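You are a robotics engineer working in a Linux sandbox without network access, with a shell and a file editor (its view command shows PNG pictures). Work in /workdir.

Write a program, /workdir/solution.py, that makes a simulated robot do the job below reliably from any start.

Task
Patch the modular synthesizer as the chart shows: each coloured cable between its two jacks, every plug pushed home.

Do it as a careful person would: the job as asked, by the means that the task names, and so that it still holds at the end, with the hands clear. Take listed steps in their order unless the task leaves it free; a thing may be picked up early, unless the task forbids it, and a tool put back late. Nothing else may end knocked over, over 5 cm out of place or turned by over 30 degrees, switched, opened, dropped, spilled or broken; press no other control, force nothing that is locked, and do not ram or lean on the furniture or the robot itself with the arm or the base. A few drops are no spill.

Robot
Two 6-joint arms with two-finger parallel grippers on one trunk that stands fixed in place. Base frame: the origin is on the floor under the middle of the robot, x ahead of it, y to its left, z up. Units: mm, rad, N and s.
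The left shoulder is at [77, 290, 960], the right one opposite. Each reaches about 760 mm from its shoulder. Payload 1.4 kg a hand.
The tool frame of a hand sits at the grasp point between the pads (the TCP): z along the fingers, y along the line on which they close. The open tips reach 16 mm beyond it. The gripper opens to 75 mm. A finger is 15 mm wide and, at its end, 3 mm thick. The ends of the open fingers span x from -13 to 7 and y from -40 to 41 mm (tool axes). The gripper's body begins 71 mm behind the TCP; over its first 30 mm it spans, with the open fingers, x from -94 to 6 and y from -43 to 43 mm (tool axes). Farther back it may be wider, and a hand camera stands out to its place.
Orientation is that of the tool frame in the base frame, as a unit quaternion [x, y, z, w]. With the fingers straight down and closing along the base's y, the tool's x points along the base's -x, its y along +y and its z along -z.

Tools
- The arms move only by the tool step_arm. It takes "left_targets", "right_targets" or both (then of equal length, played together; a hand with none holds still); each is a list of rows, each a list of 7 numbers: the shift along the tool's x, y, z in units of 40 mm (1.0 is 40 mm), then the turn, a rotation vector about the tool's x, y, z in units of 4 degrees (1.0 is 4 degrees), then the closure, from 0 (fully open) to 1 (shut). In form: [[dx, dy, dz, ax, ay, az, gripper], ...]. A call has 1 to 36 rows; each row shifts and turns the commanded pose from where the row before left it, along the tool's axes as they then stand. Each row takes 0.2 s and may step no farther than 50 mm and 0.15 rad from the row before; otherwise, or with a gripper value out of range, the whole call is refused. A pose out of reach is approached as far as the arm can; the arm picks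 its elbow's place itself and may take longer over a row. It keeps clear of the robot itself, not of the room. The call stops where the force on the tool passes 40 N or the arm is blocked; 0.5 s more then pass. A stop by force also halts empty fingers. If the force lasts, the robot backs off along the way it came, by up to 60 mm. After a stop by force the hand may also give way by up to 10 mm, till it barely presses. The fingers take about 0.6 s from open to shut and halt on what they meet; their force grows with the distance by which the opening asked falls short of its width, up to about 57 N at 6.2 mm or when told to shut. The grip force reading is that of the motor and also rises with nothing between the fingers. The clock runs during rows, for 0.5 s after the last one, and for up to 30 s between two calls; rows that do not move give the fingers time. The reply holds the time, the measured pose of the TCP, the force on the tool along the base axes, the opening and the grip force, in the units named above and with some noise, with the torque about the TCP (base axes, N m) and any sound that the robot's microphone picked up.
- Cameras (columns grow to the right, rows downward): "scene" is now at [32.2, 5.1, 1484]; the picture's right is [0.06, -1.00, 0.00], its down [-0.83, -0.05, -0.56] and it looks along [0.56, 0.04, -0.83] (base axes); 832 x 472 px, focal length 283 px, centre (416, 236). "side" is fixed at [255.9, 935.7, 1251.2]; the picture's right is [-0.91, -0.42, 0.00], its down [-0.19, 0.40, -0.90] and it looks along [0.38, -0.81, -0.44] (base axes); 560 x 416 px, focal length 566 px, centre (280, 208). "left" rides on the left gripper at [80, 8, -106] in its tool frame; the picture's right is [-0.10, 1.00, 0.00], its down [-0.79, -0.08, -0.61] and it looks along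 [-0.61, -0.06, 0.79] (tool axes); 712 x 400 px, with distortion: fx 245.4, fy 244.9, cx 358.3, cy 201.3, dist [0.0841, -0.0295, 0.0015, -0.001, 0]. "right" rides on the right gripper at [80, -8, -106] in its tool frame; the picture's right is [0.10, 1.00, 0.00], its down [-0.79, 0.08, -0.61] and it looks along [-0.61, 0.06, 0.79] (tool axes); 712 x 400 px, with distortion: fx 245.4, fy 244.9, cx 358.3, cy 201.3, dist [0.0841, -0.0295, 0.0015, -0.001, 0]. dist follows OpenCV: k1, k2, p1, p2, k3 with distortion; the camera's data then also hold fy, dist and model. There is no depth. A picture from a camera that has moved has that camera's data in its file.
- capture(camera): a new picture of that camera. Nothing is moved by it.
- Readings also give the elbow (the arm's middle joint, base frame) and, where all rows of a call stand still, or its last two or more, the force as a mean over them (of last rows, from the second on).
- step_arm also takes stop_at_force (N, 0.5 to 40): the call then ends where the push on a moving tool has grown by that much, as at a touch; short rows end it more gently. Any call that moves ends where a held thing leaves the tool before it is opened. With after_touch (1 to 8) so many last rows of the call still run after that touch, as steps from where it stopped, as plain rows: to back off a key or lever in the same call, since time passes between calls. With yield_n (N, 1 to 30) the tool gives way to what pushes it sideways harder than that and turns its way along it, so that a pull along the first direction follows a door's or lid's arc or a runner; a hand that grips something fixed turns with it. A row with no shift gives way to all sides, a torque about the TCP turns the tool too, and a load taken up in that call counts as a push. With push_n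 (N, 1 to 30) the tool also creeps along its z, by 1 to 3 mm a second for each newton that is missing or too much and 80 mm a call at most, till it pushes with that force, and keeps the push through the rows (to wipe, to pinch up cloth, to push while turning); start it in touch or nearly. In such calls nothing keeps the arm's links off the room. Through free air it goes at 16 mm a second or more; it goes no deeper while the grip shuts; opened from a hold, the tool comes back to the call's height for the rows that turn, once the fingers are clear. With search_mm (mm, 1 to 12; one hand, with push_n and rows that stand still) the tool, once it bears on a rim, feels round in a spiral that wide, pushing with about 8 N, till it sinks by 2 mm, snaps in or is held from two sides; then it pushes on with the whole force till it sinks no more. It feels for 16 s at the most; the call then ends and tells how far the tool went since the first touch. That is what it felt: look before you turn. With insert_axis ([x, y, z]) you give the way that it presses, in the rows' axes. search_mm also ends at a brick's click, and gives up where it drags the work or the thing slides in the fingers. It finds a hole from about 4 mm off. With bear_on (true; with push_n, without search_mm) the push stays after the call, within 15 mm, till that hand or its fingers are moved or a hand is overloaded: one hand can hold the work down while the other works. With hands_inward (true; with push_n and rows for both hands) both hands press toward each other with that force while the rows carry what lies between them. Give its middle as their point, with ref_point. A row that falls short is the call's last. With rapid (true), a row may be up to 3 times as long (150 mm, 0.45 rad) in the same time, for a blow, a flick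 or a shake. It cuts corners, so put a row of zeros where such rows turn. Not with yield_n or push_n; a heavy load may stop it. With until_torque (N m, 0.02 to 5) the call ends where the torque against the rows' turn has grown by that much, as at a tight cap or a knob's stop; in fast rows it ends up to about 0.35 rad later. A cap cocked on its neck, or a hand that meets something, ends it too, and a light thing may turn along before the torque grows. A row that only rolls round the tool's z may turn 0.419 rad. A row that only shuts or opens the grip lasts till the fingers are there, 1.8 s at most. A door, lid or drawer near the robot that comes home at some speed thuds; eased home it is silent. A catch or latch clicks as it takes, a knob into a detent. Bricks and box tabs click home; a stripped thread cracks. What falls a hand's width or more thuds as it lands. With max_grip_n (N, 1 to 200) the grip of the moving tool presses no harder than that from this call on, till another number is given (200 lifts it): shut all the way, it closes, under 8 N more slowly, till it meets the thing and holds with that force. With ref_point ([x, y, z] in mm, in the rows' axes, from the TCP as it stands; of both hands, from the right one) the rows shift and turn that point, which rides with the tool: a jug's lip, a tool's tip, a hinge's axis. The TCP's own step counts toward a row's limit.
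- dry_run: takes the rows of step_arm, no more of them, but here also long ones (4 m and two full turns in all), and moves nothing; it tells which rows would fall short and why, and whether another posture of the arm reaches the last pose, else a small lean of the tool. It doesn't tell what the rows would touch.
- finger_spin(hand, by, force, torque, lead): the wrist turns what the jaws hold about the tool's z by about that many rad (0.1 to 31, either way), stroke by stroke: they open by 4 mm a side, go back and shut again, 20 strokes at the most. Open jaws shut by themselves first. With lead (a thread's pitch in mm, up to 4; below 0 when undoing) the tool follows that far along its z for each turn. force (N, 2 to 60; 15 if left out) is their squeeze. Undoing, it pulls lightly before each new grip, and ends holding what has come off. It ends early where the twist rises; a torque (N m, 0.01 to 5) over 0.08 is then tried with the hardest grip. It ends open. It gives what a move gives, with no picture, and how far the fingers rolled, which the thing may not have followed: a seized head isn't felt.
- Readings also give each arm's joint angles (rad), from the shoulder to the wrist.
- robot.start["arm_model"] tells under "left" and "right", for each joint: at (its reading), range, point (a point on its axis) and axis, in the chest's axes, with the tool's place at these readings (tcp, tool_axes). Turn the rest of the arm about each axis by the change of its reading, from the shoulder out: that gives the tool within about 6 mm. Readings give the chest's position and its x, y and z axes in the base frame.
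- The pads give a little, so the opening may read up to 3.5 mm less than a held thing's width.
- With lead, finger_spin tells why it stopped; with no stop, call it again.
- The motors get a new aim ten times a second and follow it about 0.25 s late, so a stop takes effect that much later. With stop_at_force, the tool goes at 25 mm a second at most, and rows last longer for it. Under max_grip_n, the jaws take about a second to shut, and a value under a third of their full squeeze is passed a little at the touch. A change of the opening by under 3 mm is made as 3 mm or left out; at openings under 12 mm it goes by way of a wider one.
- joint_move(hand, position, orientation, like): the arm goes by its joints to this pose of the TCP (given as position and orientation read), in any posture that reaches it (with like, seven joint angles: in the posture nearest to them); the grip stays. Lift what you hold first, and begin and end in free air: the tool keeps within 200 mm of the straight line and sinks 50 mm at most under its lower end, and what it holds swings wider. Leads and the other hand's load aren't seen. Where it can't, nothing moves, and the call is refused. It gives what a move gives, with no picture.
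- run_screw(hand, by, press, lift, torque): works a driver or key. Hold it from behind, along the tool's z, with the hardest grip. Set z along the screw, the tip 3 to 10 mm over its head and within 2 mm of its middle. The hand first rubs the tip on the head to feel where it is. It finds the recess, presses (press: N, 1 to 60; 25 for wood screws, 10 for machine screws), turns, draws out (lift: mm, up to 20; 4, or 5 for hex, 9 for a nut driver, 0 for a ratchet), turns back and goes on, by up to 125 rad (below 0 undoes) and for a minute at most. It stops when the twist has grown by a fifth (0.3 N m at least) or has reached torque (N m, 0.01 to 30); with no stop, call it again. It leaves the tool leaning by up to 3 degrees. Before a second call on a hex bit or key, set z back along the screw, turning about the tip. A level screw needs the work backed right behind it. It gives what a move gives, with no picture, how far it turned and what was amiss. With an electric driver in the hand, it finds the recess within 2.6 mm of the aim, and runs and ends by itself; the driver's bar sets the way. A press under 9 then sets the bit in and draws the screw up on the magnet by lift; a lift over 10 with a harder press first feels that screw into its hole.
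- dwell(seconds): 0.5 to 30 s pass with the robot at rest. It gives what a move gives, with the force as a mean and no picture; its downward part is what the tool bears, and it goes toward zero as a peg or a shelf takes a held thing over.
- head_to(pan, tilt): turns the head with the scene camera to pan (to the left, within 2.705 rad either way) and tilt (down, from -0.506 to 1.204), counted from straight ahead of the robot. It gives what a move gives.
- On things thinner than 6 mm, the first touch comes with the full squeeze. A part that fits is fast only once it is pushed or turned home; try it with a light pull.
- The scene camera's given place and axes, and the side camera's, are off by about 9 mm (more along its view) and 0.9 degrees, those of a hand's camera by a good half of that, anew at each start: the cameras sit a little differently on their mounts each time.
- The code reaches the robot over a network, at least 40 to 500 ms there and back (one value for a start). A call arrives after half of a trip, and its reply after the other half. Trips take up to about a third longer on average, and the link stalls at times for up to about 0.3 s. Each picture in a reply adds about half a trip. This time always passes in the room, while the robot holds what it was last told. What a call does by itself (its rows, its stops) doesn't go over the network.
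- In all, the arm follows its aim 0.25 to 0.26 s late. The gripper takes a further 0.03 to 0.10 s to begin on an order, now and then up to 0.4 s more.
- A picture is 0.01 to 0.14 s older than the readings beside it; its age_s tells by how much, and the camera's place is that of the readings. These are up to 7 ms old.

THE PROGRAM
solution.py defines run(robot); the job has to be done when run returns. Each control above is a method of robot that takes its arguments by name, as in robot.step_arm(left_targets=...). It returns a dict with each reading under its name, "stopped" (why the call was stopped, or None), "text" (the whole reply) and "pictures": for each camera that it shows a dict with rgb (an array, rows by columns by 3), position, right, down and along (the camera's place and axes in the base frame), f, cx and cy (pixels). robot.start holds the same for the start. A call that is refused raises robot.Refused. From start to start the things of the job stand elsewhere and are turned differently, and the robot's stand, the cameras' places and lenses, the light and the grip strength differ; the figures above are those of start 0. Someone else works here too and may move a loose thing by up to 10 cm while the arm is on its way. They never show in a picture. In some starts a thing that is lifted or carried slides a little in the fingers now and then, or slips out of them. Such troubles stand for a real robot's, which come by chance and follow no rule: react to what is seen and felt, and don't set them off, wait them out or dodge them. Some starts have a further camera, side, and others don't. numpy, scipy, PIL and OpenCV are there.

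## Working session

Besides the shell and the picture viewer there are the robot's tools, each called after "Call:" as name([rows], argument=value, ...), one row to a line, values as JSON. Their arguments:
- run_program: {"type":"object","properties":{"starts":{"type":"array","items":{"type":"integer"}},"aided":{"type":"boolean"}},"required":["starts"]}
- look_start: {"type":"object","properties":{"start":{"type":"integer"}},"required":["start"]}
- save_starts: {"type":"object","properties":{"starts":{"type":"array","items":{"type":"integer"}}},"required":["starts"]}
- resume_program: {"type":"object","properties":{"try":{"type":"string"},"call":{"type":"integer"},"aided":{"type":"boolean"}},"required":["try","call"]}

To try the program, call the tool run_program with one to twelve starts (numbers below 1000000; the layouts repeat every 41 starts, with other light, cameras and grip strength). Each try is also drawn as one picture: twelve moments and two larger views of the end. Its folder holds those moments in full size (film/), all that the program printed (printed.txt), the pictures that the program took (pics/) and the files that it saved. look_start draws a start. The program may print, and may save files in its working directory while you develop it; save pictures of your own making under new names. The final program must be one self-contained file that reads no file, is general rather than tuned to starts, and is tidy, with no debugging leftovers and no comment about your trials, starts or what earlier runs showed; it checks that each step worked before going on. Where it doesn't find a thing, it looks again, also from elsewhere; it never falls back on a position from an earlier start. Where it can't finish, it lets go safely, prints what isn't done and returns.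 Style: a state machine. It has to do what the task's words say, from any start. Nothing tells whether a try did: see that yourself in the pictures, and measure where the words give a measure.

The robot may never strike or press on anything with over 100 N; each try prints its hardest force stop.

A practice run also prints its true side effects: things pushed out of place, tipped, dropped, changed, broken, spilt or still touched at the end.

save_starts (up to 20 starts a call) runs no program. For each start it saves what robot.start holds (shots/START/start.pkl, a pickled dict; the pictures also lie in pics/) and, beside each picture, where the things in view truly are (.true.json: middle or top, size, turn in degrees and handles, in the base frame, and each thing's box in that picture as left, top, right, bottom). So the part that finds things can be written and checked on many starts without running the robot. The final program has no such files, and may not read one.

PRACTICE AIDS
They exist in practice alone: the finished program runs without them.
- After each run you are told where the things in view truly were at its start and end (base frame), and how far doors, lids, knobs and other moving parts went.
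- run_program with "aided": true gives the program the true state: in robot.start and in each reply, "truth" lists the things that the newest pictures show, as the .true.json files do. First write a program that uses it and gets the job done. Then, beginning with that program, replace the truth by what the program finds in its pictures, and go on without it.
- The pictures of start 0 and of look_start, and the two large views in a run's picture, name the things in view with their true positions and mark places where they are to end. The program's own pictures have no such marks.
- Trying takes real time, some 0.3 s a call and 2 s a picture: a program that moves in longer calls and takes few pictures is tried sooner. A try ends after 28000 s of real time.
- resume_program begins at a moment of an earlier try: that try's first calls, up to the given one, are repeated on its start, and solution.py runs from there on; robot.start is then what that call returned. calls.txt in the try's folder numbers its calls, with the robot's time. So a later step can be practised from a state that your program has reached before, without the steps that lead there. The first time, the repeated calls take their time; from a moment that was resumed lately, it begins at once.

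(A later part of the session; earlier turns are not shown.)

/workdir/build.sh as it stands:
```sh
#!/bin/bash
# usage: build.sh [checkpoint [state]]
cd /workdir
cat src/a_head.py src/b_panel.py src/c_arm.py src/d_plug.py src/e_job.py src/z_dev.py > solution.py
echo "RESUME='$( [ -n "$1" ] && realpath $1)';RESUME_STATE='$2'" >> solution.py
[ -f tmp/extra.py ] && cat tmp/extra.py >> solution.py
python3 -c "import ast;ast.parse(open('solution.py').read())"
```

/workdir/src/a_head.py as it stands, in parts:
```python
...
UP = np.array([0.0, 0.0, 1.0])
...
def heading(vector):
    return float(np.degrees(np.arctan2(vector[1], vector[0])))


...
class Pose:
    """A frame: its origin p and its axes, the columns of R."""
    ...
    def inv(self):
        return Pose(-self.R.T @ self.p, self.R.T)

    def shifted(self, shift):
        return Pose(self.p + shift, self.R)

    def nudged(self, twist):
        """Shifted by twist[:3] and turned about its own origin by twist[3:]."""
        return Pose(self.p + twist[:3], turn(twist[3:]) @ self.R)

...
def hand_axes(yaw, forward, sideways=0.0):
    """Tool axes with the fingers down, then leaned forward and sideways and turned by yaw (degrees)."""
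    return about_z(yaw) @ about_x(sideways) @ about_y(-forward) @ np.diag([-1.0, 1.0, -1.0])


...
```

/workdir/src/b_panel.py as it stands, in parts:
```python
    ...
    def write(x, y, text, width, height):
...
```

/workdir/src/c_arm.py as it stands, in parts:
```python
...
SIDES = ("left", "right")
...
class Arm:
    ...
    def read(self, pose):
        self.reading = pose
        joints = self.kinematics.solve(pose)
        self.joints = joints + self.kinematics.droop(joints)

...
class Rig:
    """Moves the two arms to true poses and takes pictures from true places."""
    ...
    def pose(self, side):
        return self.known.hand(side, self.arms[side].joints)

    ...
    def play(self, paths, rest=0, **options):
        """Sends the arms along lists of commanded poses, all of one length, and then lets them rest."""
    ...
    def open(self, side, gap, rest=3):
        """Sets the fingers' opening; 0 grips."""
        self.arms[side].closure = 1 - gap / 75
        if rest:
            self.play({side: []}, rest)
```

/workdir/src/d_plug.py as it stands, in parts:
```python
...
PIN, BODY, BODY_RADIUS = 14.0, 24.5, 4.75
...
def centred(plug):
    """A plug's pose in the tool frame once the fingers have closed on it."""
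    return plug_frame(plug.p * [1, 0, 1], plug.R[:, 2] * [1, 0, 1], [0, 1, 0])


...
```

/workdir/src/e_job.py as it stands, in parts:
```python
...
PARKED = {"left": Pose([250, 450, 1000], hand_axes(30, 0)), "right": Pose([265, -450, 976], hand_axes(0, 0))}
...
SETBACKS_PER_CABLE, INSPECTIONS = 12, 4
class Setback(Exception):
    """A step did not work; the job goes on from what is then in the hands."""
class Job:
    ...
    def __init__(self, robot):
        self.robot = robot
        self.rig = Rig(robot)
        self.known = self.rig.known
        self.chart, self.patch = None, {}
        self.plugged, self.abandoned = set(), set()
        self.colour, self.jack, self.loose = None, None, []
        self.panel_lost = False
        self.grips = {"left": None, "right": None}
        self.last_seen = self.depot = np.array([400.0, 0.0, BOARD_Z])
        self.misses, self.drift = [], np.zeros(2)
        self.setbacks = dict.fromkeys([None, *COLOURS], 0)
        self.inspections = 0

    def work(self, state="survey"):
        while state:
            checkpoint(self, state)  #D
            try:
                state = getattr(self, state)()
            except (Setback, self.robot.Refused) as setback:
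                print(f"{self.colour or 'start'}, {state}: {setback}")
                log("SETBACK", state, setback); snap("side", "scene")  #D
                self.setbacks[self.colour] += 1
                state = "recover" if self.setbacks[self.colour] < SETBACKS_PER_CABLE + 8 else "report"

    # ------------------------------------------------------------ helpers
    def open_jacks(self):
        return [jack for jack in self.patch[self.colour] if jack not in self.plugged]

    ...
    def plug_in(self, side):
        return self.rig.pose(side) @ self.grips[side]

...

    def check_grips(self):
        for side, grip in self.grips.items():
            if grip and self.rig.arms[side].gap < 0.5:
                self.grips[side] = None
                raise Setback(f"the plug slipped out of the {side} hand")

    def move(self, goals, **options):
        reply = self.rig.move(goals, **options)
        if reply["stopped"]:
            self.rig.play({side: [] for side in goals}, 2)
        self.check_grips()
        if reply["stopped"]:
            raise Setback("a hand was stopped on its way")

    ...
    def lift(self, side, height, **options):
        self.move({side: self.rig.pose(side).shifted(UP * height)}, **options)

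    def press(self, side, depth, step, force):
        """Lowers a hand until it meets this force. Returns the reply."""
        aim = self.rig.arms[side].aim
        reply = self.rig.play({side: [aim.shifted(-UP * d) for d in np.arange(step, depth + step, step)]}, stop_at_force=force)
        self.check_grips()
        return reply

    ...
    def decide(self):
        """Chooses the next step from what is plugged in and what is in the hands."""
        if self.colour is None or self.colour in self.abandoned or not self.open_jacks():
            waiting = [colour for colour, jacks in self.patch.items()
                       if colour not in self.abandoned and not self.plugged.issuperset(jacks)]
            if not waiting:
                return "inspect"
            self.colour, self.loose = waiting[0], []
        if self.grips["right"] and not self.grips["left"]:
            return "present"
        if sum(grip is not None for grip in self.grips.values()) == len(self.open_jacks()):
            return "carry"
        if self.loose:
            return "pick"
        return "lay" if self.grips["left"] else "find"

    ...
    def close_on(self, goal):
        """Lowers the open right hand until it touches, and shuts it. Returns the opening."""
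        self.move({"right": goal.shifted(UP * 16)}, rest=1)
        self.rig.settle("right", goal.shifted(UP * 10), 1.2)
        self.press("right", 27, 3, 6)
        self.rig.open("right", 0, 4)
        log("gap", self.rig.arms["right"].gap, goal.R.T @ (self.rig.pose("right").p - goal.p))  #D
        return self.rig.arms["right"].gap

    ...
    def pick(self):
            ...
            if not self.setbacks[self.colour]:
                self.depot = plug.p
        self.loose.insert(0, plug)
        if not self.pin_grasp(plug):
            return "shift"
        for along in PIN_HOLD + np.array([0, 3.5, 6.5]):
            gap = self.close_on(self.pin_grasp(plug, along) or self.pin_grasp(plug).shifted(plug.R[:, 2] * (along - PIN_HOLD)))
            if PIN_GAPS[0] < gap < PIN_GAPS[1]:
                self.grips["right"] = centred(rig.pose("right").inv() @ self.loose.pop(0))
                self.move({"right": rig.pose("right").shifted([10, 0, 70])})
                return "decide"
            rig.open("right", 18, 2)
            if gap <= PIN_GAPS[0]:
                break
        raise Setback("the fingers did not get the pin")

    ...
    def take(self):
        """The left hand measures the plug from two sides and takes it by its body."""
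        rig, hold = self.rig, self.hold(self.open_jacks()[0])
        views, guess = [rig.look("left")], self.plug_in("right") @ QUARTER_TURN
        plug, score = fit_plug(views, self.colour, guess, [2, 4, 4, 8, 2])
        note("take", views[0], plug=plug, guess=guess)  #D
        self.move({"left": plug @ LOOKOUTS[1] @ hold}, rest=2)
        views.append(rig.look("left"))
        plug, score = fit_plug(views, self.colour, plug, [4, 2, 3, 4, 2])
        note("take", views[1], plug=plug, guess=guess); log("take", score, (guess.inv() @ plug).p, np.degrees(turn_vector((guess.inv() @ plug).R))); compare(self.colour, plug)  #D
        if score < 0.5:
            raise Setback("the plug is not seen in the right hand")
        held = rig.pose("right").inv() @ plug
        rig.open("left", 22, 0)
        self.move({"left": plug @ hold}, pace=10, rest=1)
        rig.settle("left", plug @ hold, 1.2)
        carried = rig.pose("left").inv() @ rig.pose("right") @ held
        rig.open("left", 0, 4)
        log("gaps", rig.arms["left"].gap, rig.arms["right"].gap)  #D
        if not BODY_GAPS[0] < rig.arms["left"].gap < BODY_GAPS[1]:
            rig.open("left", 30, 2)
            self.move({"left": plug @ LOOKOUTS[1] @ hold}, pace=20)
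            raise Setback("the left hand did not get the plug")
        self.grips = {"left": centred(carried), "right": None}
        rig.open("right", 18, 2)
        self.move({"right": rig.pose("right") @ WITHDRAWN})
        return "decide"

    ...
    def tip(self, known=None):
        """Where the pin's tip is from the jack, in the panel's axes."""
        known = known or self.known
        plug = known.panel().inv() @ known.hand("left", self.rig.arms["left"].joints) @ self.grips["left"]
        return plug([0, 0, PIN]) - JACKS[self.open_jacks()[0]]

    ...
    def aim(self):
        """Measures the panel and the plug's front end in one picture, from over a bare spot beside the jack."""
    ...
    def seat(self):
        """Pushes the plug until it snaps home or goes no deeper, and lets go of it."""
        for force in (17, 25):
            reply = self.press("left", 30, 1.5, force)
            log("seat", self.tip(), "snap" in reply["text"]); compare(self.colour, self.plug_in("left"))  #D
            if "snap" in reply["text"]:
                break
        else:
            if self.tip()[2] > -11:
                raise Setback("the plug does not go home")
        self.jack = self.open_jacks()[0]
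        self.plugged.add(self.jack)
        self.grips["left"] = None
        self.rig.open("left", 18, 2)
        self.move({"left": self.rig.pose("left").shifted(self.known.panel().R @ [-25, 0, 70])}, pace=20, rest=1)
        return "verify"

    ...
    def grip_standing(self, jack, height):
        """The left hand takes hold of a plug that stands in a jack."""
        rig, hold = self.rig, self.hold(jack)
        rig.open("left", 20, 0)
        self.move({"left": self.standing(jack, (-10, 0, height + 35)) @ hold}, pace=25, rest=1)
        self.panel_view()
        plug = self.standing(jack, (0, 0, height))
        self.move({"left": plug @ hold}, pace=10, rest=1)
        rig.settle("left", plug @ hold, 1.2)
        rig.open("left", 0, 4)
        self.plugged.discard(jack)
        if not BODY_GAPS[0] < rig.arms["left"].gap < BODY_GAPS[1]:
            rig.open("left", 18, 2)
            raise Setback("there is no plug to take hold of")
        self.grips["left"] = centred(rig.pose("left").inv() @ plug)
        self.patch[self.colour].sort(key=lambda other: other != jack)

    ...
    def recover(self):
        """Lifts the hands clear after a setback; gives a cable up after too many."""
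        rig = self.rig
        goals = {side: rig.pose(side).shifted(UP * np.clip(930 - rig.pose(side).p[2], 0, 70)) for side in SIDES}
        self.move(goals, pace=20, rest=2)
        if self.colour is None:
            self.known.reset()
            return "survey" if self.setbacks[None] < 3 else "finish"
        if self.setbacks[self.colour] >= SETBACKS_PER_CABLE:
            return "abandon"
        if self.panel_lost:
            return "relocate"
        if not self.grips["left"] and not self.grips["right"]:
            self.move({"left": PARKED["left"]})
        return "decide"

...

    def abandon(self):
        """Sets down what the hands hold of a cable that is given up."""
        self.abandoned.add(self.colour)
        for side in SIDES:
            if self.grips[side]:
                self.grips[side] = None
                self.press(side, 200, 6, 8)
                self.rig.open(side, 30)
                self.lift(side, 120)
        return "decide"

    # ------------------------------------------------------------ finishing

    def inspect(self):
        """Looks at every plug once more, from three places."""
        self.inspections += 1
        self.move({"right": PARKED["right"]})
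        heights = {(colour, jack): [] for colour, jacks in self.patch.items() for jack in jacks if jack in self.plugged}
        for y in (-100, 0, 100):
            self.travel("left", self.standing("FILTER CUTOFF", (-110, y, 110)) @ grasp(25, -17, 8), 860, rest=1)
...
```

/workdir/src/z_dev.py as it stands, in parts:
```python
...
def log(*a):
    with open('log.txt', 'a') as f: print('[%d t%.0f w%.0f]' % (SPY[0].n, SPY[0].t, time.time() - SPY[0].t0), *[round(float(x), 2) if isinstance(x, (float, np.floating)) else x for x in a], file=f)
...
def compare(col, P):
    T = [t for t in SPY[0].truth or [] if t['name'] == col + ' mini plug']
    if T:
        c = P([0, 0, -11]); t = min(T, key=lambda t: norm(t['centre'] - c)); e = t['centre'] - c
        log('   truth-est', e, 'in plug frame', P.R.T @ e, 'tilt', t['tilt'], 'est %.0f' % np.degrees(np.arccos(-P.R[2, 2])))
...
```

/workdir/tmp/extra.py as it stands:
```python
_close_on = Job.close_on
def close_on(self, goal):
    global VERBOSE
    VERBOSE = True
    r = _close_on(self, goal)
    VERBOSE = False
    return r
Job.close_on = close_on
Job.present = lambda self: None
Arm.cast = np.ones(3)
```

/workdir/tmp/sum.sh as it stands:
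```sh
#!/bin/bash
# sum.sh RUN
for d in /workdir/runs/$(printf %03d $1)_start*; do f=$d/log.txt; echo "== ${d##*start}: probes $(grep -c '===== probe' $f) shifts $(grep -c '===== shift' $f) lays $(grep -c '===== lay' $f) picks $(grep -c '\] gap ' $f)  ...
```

```bash
cd /workdir && cut -c1-400 runs/027_start10260/log.txt
```

```text
[221 t0 w0] ===== pick red
[223 t318 w1]    lying [417.43 -81.61 754.  ] 179.96 1.0 True
[223 t318 w1]    lying [ 417.49 -117.78  754.  ] -179.93 1.0 True
[224 t321 w2]      lag ('r', [-9.6, -3.9, -3.7], [-0.8, 2.5, -0.3], [1.8, 1.3, -0.7])
[225 t322 w2]      lag ('r', [-1.5, -0.6, 2.4], [-0.2, 0.1, -0.6], [-1.9, -1.4, 1.2])
[226 t322 w2]      lag ('r', [-0.3, 0.1, 2.9], [-0.1, -0.2, -0.6], [-1.8, -1.7, 0.2])
[227 t323 w2]      lag ('r', [1.0, 1.0, 4.2], [0.0, -0.3, -0.7], [-0.2, -0.2, 1.9])
[228 t324 w2]      lag ('r', [1.4, 1.0, 3.4], [0.0, -0.3, -0.7], [-0.8, -0.5, 1.3])
[229 t326 w3]      lag ('r', [0.9, 0.3, 0.1], [0.0, -0.5, -0.7], [-0.1, 1.4, 5.7])
[230 t327 w4]      lag ('r', [1.4, 0.4, 0.1], [0.1, -0.7, -0.6], [0.0, 0.3, 3.4])
[230 t327 w4] gap 1.9 [-1.54 -0.51 -1.47]
[231 t329 w4] ===== decide red
[231 t329 w4] ===== present red
```

```bash
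cd /workdir && L() { awk -F'[[ ]' -v a=$2 -v b=$3 '$2>=a && $2<=b' runs/$1/log.txt | cut -c1-${W:-190}; }; grep -E "\] seat " runs/026_start82018/log.txt; L 026_start82018 455 490 | grep -v lying; grep -h -B3 -A3 -E "\] seat .*False" runs/026_start4150/log.txt | cut -c1-220; grep -B14 -A4 "===== lay" runs/026_start1359/log.txt | cut -c1-150;  grep -B22 "===== present green" runs/026_start303/log.txt | head -24| cut -c1-150
```

```text
[86 t156 w120] seat [  0.    -0.77 -13.97] True
[115 t201 w157] seat [  0.74  -2.2  -14.87] True
[165 t280 w218] seat [ -0.12  -1.01 -13.8 ] True
[193 t325 w263] seat [  0.41  -2.22 -14.24] True
[262 t429 w351] seat [ -0.07  -0.66 -13.82] True
[300 t483 w406] seat [  0.15  -1.89 -13.79] True
[350 t564 w472] seat [ -0.37  -1.52 -13.98] True
[381 t612 w520] seat [  0.99   1.09 -14.04] True
[442 t704 w593] seat [  0.02   0.85 -14.19] True
[471 t748 w640] seat [  0.09  -0.72 -12.22] True
[456 t725 w609] ===== decide blue
[456 t725 w609] ===== carry blue
[459 t730 w616] landmarks 17
[459 t730 w616] ===== aim blue
[462 t734 w622] landmarks 15
[462 t734 w622] aim 0.93 [ 0.01 -0.41 -1.94]
[463 t736 w623] ===== touch blue
[465 t738 w627]    found 14 moved [-0.22  0.03 -0.31]
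[465 t738 w627] TOUCH [ 1.75 -0.22 -1.45] [ 1.64  5.07 -0.  ]
[465 t738 w627] ===== probe blue
[470 t745 w636] aimed [ 0. -1.] at [ 0.35 -1.19  2.95] pressed [-0.12  0.09 -5.18]
[470 t745 w636] ===== seat blue
[471 t748 w640]    # step_arm {'stop_at_force': 17} ['heard: snap', "stopped in row 11 (left hand): the force on the tool changed by as much as was asked; the commanded pose now lies on the 
[471 t748 w640] seat [  0.09  -0.72 -12.22] True
[473 t752 w644] ===== verify blue
[474 t752 w645] landmarks 17
[474 t752 w645]    standing FILTER OUTPUT 0.99 0.92
[475 t754 w645] ===== decide blue
[475 t754 w645] ===== inspect blue
[478 t760 w647] landmarks 17
[478 t760 w648]    standing ENVELOPE GATE 0.99 1.04
[478 t760 w648]    standing FILTER INPUT 0.98 0.96
[478 t760 w648]    standing VOLUME LEVEL 0.81 0.74
[478 t760 w648]    standing ENVELOPE OUTPUT 0.87 0.02
[478 t760 w648]    standing VOLUME INPUT 0.9 0.51
[478 t760 w648]    standing FILTER OUTPUT 0.9 1.58
[480 t763 w650] landmarks 17
[480 t763 w650]    standing ENVELOPE GATE 0.94 0.94
[480 t763 w650]    standing STEPS CLOCK 0.95 1.04
[480 t763 w650]    standing OSCILLATOR PITCH 0.97 1.6
[480 t763 w650]    standing FILTER INPUT 0.96 1.21
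[480 t763 w650]    standing OSCILLATOR RAMP 0.99 1.94
[480 t763 w650]    standing VOLUME LEVEL 0.77 1.79
[480 t763 w650]    standing ENVELOPE OUTPUT 0.86 0.28
[480 t763 w651]    standing VOLUME INPUT 0.94 0.9
[480 t763 w651]    standing FILTER OUTPUT 0.85 0.81
[482 t767 w652] landmarks 17
[482 t767 w652]    standing STEPS CLOCK 0.86 1.18
[482 t767 w652]    standing OSCILLATOR PITCH 0.96 1.73
[482 t767 w652]    standing STEPS PITCH 0.92 1.08
[482 t767 w652]    standing FILTER INPUT 0.99 1.32
[482 t767 w653]    standing OSCILLATOR RAMP 0.98 1.51
[482 t767 w653]    standing FILTER OUTPUT 0.93 1.37
[482 t767 w653] ===== finish blue
[486 t772 w655] ===== report blue
[77 t159 w107] ===== probe green
[81 t166 w112] aimed [ 0. -1.] at [-1.   -1.36  3.19] pressed [ 0.66 -1.29 -6.53]
[81 t166 w112] ===== seat green
[82 t169 w114] seat [  0.44  -0.49 -12.12] False
[83 t172 w116]    # step_arm {'stop_at_force': 25} ['heard: snap', "stopped in row 9 (left hand): the force on the tool changed by as much as was asked; the commanded pose now lies on the row's line, as far along as the 
[83 t172 w116] seat [  0.13  -0.57 -14.43] True
[85 t176 w119] ===== verify green
[37 t80 w56] ===== find green
[39 t82 w58]    lying [457.77 128.98 754.  ] 170.4 1.0 True
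[39 t82 w58]    lying [453.48  92.85 754.  ] 170.68 0.98 True
[39 t82 w58] ===== pick green
[41 t86 w61]    lying [458.66 128.46 754.  ] 170.63 1.0 True
[41 t86 w61]    lying [454.43  91.84 754.  ] 171.03 1.0 True
[48 t96 w64] gap 2.0 [-4.1   0.98 -3.01]
[49 t98 w65] ===== decide green
[49 t98 w65] ===== present green
[49 t98 w65] station [460.31  73.39 852.82] [ 0.22  0.84 -0.5 ]
[50 t102 w69] ===== take green
[53 t105 w72] take 0.97 [ 0.83 -2.81  3.72] [-0.67 -0.38  0.  ]
[59 t112 w78] gaps 8.5 2.0
[61 t115 w81] ===== decide green
[61 t115 w81] ===== lay green
[70 t134 w101]    lying [513.87 104.67 754.  ] -135.3 0.99 True
[70 t134 w101]    lying [577.06 162.8  754.  ] 42.06 0.73 False
[70 t134 w101] ===== pick green
[72 t137 w105]    lying [515.19 101.06 754.  ] -135.1 0.99 True
[0 t0 w0] ===== survey None
[3 t4 w4] panel 0.89 [475.77 385.61 795.11] -5.0
[3 t4 w5] chart 0.74 [2, 2, 2, 2, 2]
[3 t4 w5] ===== calibrate None
[21 t37 w29] left [23, 22, 16, 21, 19, 23, 18, 16, 17]
[36 t70 w53] right [22, 18, 23, 18, 19, 23, 19]
[37 t74 w54] [473.34 382.79 788.  ] -4.93
[37 t74 w54] ===== decide None
[37 t74 w54] ===== find green
[39 t76 w56]    lying [418.01 149.85 754.  ] 170.06 0.99 True
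[39 t76 w56]    lying [413.66 112.91 754.  ] 174.91 0.98 True
[39 t76 w56] ===== pick green
[41 t79 w59]    lying [419.83 153.1  754.  ] 170.29 1.0 True
[41 t79 w59]    lying [415.57 117.06 753.99] 170.78 1.0 True
[48 t88 w62] gap 2.0 [-0.29 -4.25 -2.92]
[49 t90 w64] ===== decide green
[49 t90 w64] ===== present green
--
[143 t201 w178] aimed [-1. -1.] at [-1.65 -1.62  3.66] pressed [ 0.49 -0.94 -1.33]
[144 t202 w180] again [ 0.26 -0.57 -1.33]
[145 t202 w181]    found 18 moved [ 0.44 -0.09  0.21]
[145 t202 w181] MISS [ 0.88 -0.36 -0.93]
[145 t202 w181] ===== probe green
[150 t208 w186] aimed [-2.   -1.13] at [-3.03 -1.24  3.52] pressed [-5.05 -1.04 -0.66]
```

```bash
cd /workdir && ls runs/026_start303 | grep -v -E "^(p_|v_|ck_)"; ls runs/026_start303/pics | head -5; for d in runs/02[56]_start*; do echo -n "${d:5} "; grep -E "\] aim " $d/log.txt | sed 's/.*aim //; s/[][]//g' | awk '{printf "(%.0f %.0f) ", $3, $4}'; echo -n " T "; grep -E "\] TOUCH " $d/log.txt | sed 's/.*TOUCH //; s/[][]//g' | awk '{printf "%.0f ", $1}'; echo; done
```

```text
calls.txt
film
film.png
log.txt
pics
printed.txt
solution.py
000_left.json
000_left.png
000_right.json
000_right.png
000_scene.json
025_start1 (1 -1) (1 -0) (1 -1) (1 -0) (1 1) (1 -1) (1 1) (1 -1) (1 -4) (1 -0)  T -1 -2 -1 -0 -2 -2 0 -0 2 0 
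025_start17 (1 -2) (1 -1) (0 -1) (0 -0) (1 -1) (1 -1) (0 -1) (1 -0) (1 -2) (1 -2)  T -1 -0 -1 -2 1 -0 2 1 5 3 
025_start2 (0 1) (-0 0) (-0 -1) (0 -0) (0 -0) (0 0) (0 0) (0 -1) (0 -1) (0 -1)  T -1 0 -1 -1 -2 -3 -1 -0 -0 0 
025_start23 (0 -0) (0 -0) (-0 -1) (-0 1) (0 0) (-0 1) (-0 2) (0 1) (-0 -0) (0 -2)  T -1 1 -1 -3 -1 -3 -0 1 -0 1 
025_start32 (-1 2) (-1 0) (-1 2) (-1 -1) (-1 0) (-1 -2) (-0 1) (-1 0) (-0 -2) (-0 -1)  T -4 -1 -6 -3 -3 1 1 -1 1 1 
025_start34 (-1 0) (-1 -0) (-1 0) (-1 1) (-0 -1) (-0 -1) (-0 -1) (-0 -1) (-1 -0) (-0 -0)  T -1 -1 -1 -3 -1 1 1 2 -0 -1 
025_start37 (-0 1) (-0 -0) (-1 -1) (0 -1) (-0 -0) (-0 2) (-0 -0) (-0 -0) (0 -1) (-0 -1)  T -2 -1 -1 1 -2 -4 0 -0 0 -1 
025_start7 (1 1) (1 -2) (0 -1) (1 -0) (1 -0) (1 -0) (1 0) (1 -1) (0 1) (1 0)  T -1 2 -1 0 -1 -1 1 2 2 1 
026_start10260 (-0 -1) (-0 -1) (-0 -1) (-0 -1) (-0 -1) (-0 -2) (-0 0) (0 -0) (0 -2) (-0 0)  T -1 -1 -0 1 -2 0 1 1 3 1 
026_start1359 (-0 -1) (-0 -1) (-0 0) (-1 3) (-0 0) (-0 1) (-0 0) (-0 -1) (-0 0) (-0 1)  T -0 2 -2 -3 -2 -4 -0 1 -0 -2 
026_start136 (0 -2) (0 -1) (-0 -1) (-0 1) (0 -1) (0 -2) (0 -2) (0 -0) (0 -1) (0 -1)  T -1 1 -1 -3 0 -1 3 2 2 2 
026_start1935 (-1 2) (-1 0) (-1 -2) (-1 -1) (-1 -1) (-1 1) (-1 1) (-1 0) (-1 0) (-0 -0)  T -3 -1 -1 -1 -1 -4 -0 -0 0 0 
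026_start220  T 
026_start303 (-1 -4) (-0 0) (-1 -2) (-1 -1) (-1 1) (-1 -2) (-1 -0) (-1 1) (-1 0) (-1 -0) (-1 -1)  T 1 0 1 -1 -2 -1 -2 -1 -1 -0 -0 
026_start40971 (0 -0) (0 -1) (-0 -2) (-0 -0) (-0 -1) (-0 -0) (-0 -1) (-0 0) (0 -2) (0 -0)  T -0 0 0 -2 -1 -2 -0 1 0 1 
026_start410 (1 -1) (0 -0) (0 -0) (0 1) (1 -0) (0 1) (0 1) (1 -1) (1 -1) (1 -0)  T -1 1 -2 -3 1 -2 2 3 2 1 
026_start4150 (0 0) (-0 1) (-0 -1) (-0 -1) (0 -1) (0 -1) (0 -0) (0 -1) (0 -5) (0 -1)  T 1 -1 -0 -0 -0 -1 1 1 3 0 
026_start492019 (-0 -1) (-1 -0) (-0 -1) (-1 -0) (-0 0) (-0 -3) (-1 -0) (-0 -0) (-0 -4) (-0 -1)  T -0 -0 -1 1 -1 -1 1 -1 2 -1 
026_start82018 (-1 -5) (-1 -2) (-1 -0) (-1 0) (-1 -1) (-1 -4) (-1 -3) (-0 -1) (-1 -1) (-0 -2)  T 2 2 -1 -2 -1 0 2 2 3 2 
026_start865 (0 0) (0 1) (0 -1) (0 -1) (1 0) (1 1) (0 -0) (1 0) (0 -1) (1 -1)  T -3 -3 -1 -1 -2 -4 -1 -1 0 -0 
```

```bash
cd /workdir && python3 - <<'EOF'
def rep(a,b,n=1):
    global s
    assert s.count(a)==n,(a,s.count(a))
    s=s.replace(a,b)
p='src/e_job.py'; s=open(p).read()
rep('''        self.inspections = 0
''','''        self.setbacks_with_hold = self.inspections = 0
''')
rep('''                self.setbacks[self.colour] += 1
                state = "recover" if''','''                self.setbacks[self.colour] += 1
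                self.setbacks_with_hold += 1
                state = "recover" if''')
rep('''    def check_grips(self):
        for side, grip in self.grips.items():
            if grip and self.rig.arms[side].gap < 0.5:
                self.grips[side] = None
''','''    def note_grip(self, side, plug):
        """Notes the pose of the plug that a hand has just taken, in the hand's frame; None if it has let go."""
        self.grips[side] = plug and centred(plug)
        self.setbacks_with_hold = 0

    def check_grips(self):
        for side, grip in self.grips.items():
            if grip and self.rig.arms[side].gap < 0.5:
                self.note_grip(side, None)
''')
rep('''self.grips["right"] = centred(rig.pose("right").inv() @ self.loose.pop(0))''','''self.note_grip("right", rig.pose("right").inv() @ self.loose.pop(0))''')
rep('''        self.grips = {"left": centred(carried), "right": None}
''','''        self.note_grip("left", carried)
        self.note_grip("right", None)
''')
rep('''        self.grips["left"] = None
        self.rig.open("left", 18, 2)
''','''        self.note_grip("left", None)
        self.rig.open("left", 18, 2)
''')
rep('''self.grips["left"] = centred(rig.pose("left").inv() @ plug)''','''self.note_grip("left", rig.pose("left").inv() @ plug)''')
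rep('''        for force in (17, 25):
            reply = self.press("left", 30, 1.5, force)
            log("seat", self.tip(), "snap" in reply["text"]); compare(self.colour, self.plug_in("left"))  #D
            if "snap" in reply["text"]:
                break
        else:
            if self.tip()[2] > -11:
                raise Setback("the plug does not go home")
''','''        snapped = False
        for force in (17, 25):
            snapped |= "snap" in self.press("left", 30, 1.5, force)["text"]
            log("seat", self.tip(), snapped); compare(self.colour, self.plug_in("left"))  #D
            if snapped and self.tip()[2] < 0.5 - PIN:
                break
        if not snapped and self.tip()[2] > 3 - PIN:
            raise Setback("the plug does not go home")
''')
rep('''        self.press("right", 27, 3, 6)
        self.rig.open("right", 0, 4)
''','''        self.press("right", 27, 3, 6)
        self.rig.play({"right": [self.rig.arms["right"].aim.shifted(UP * 1.2)]})
        self.rig.open("right", 0, 4)
''')
rep('''        if self.colour is None or self.colour in self.abandoned or not self.open_jacks():
''','''        if any(self.grips.values()) and (self.colour in self.abandoned or self.setbacks_with_hold > 2):
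            return "set_down"
        if self.colour is None or self.colour in self.abandoned or not self.open_jacks():
''')
rep('''        if self.setbacks[self.colour] >= SETBACKS_PER_CABLE:
            return "abandon"
        if self.panel_lost:
            return "relocate"
        if not self.grips["left"] and not self.grips["right"]:
''','''        if self.setbacks[self.colour] >= SETBACKS_PER_CABLE:
            self.abandoned.add(self.colour)
        elif self.panel_lost:
            return "relocate"
        if not any(self.grips.values()):
''')
i=s.index('    def abandon(self):'); j=s.index('    # ------------------------------------------------------------ finishing')
s=s[:i]+'''    def set_down(self):
        """Sets a held plug down on the table, to be taken afresh or left: at the depot if its other end is loose."""
        side, panel = "left" if self.grips["left"] else "right", self.known.panel()
        spot = panel([-140, panel.inv()(self.rig.pose(side).p)[1], 0])
        if len(self.open_jacks()) == 2 and not all(self.grips.values()):
            spot = self.depot + [20, 30, 0]
        R = hand_axes(heading(spot - self.rig.arms[side].kinematics.points[0]), 10)
        self.move({side: Pose([*spot[:2], 910], R)}, pace=25)
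        self.move({side: Pose([*spot[:2], 810], R)}, pace=25, rest=1)
        self.press(side, 70, 4, 8)
        self.note_grip(side, None)
        self.rig.open(side, 30)
        self.lift(side, 130)
        self.move({side: PARKED[side]})
        self.loose = []
        return "decide"

'''+s[j:]
open(p,'w').write(s)
EOF
cat > tmp/chaos.py <<'EOF'
import random as _r
JOB=[None]; STATE=[None]; FAULTS=[0]; RND=_r.Random(os.urandom(8))
P_DROP=dict(pick=0.05,present=0.07,take=0.03,carry=0.06,aim=0.02,probe=0.004,verify=0.03,lay=0.0)
_ck=checkpoint
def checkpoint(job,state):
    JOB[0]=job; STATE[0]=state; _ck(job,state)
    if FAULTS[0]>=4: return
    if state=='carry' and RND.random()<0.08:
        a=RND.uniform(0,6.28); d=RND.uniform(8,100); t=np.r_[d*np.cos(a),d*np.sin(a),0,0,0,np.radians(RND.uniform(-10,10))]
        job.known.panel_guess=job.known.panel_guess.nudged(t); log('FAULT panel',t); FAULTS[0]+=1
    if state=='probe' and RND.random()<0.02:
        job.setbacks_with_hold=2; log('FAULT bad hold'); FAULTS[0]+=1; job.probe=lambda: (job.__dict__.pop('probe'), (_ for _ in ()).throw(Setback('fake')))
    if state=='take' and RND.random()<0.03:
        job.setbacks_with_hold=2; log('FAULT bad R hold'); FAULTS[0]+=1; job.take=lambda: (job.__dict__.pop('take'), (_ for _ in ()).throw(Setback('fake')))
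_play2=Rig.play
def play2(self,paths,rest=0,**kw):
    job=JOB[0]; held=[s for s in SIDES if job and job.grips[s]]; n=len(next(iter(paths.values())))
    if held and n>=2 and FAULTS[0]<4 and RND.random()<P_DROP.get(STATE[0],0):
        k=RND.randint(1,n); side=RND.choice(held); FAULTS[0]+=1
        _play2(self,{s:p[:k] for s,p in paths.items()},0,**kw); log('FAULT drop',side,STATE[0],k,n,self.pose(side).p)
        r=self.robot.step_arm(**{side+'_targets':[[0]*6+[0.65]]*4}); r=_play2(self,{side:[]},4); r['stopped']='fake'; return r
    return _play2(self,paths,rest,**kw)
Rig.play=play2
EOF
cp tmp/chaos.py tmp/extra.py; ./build.sh; sed -i 's/SETBACK|left/FAULT|SETBACK|===== (lay|unplug|set_down|relocate|shift)|left/' tmp/sum.sh
```

```text
(no output)
```

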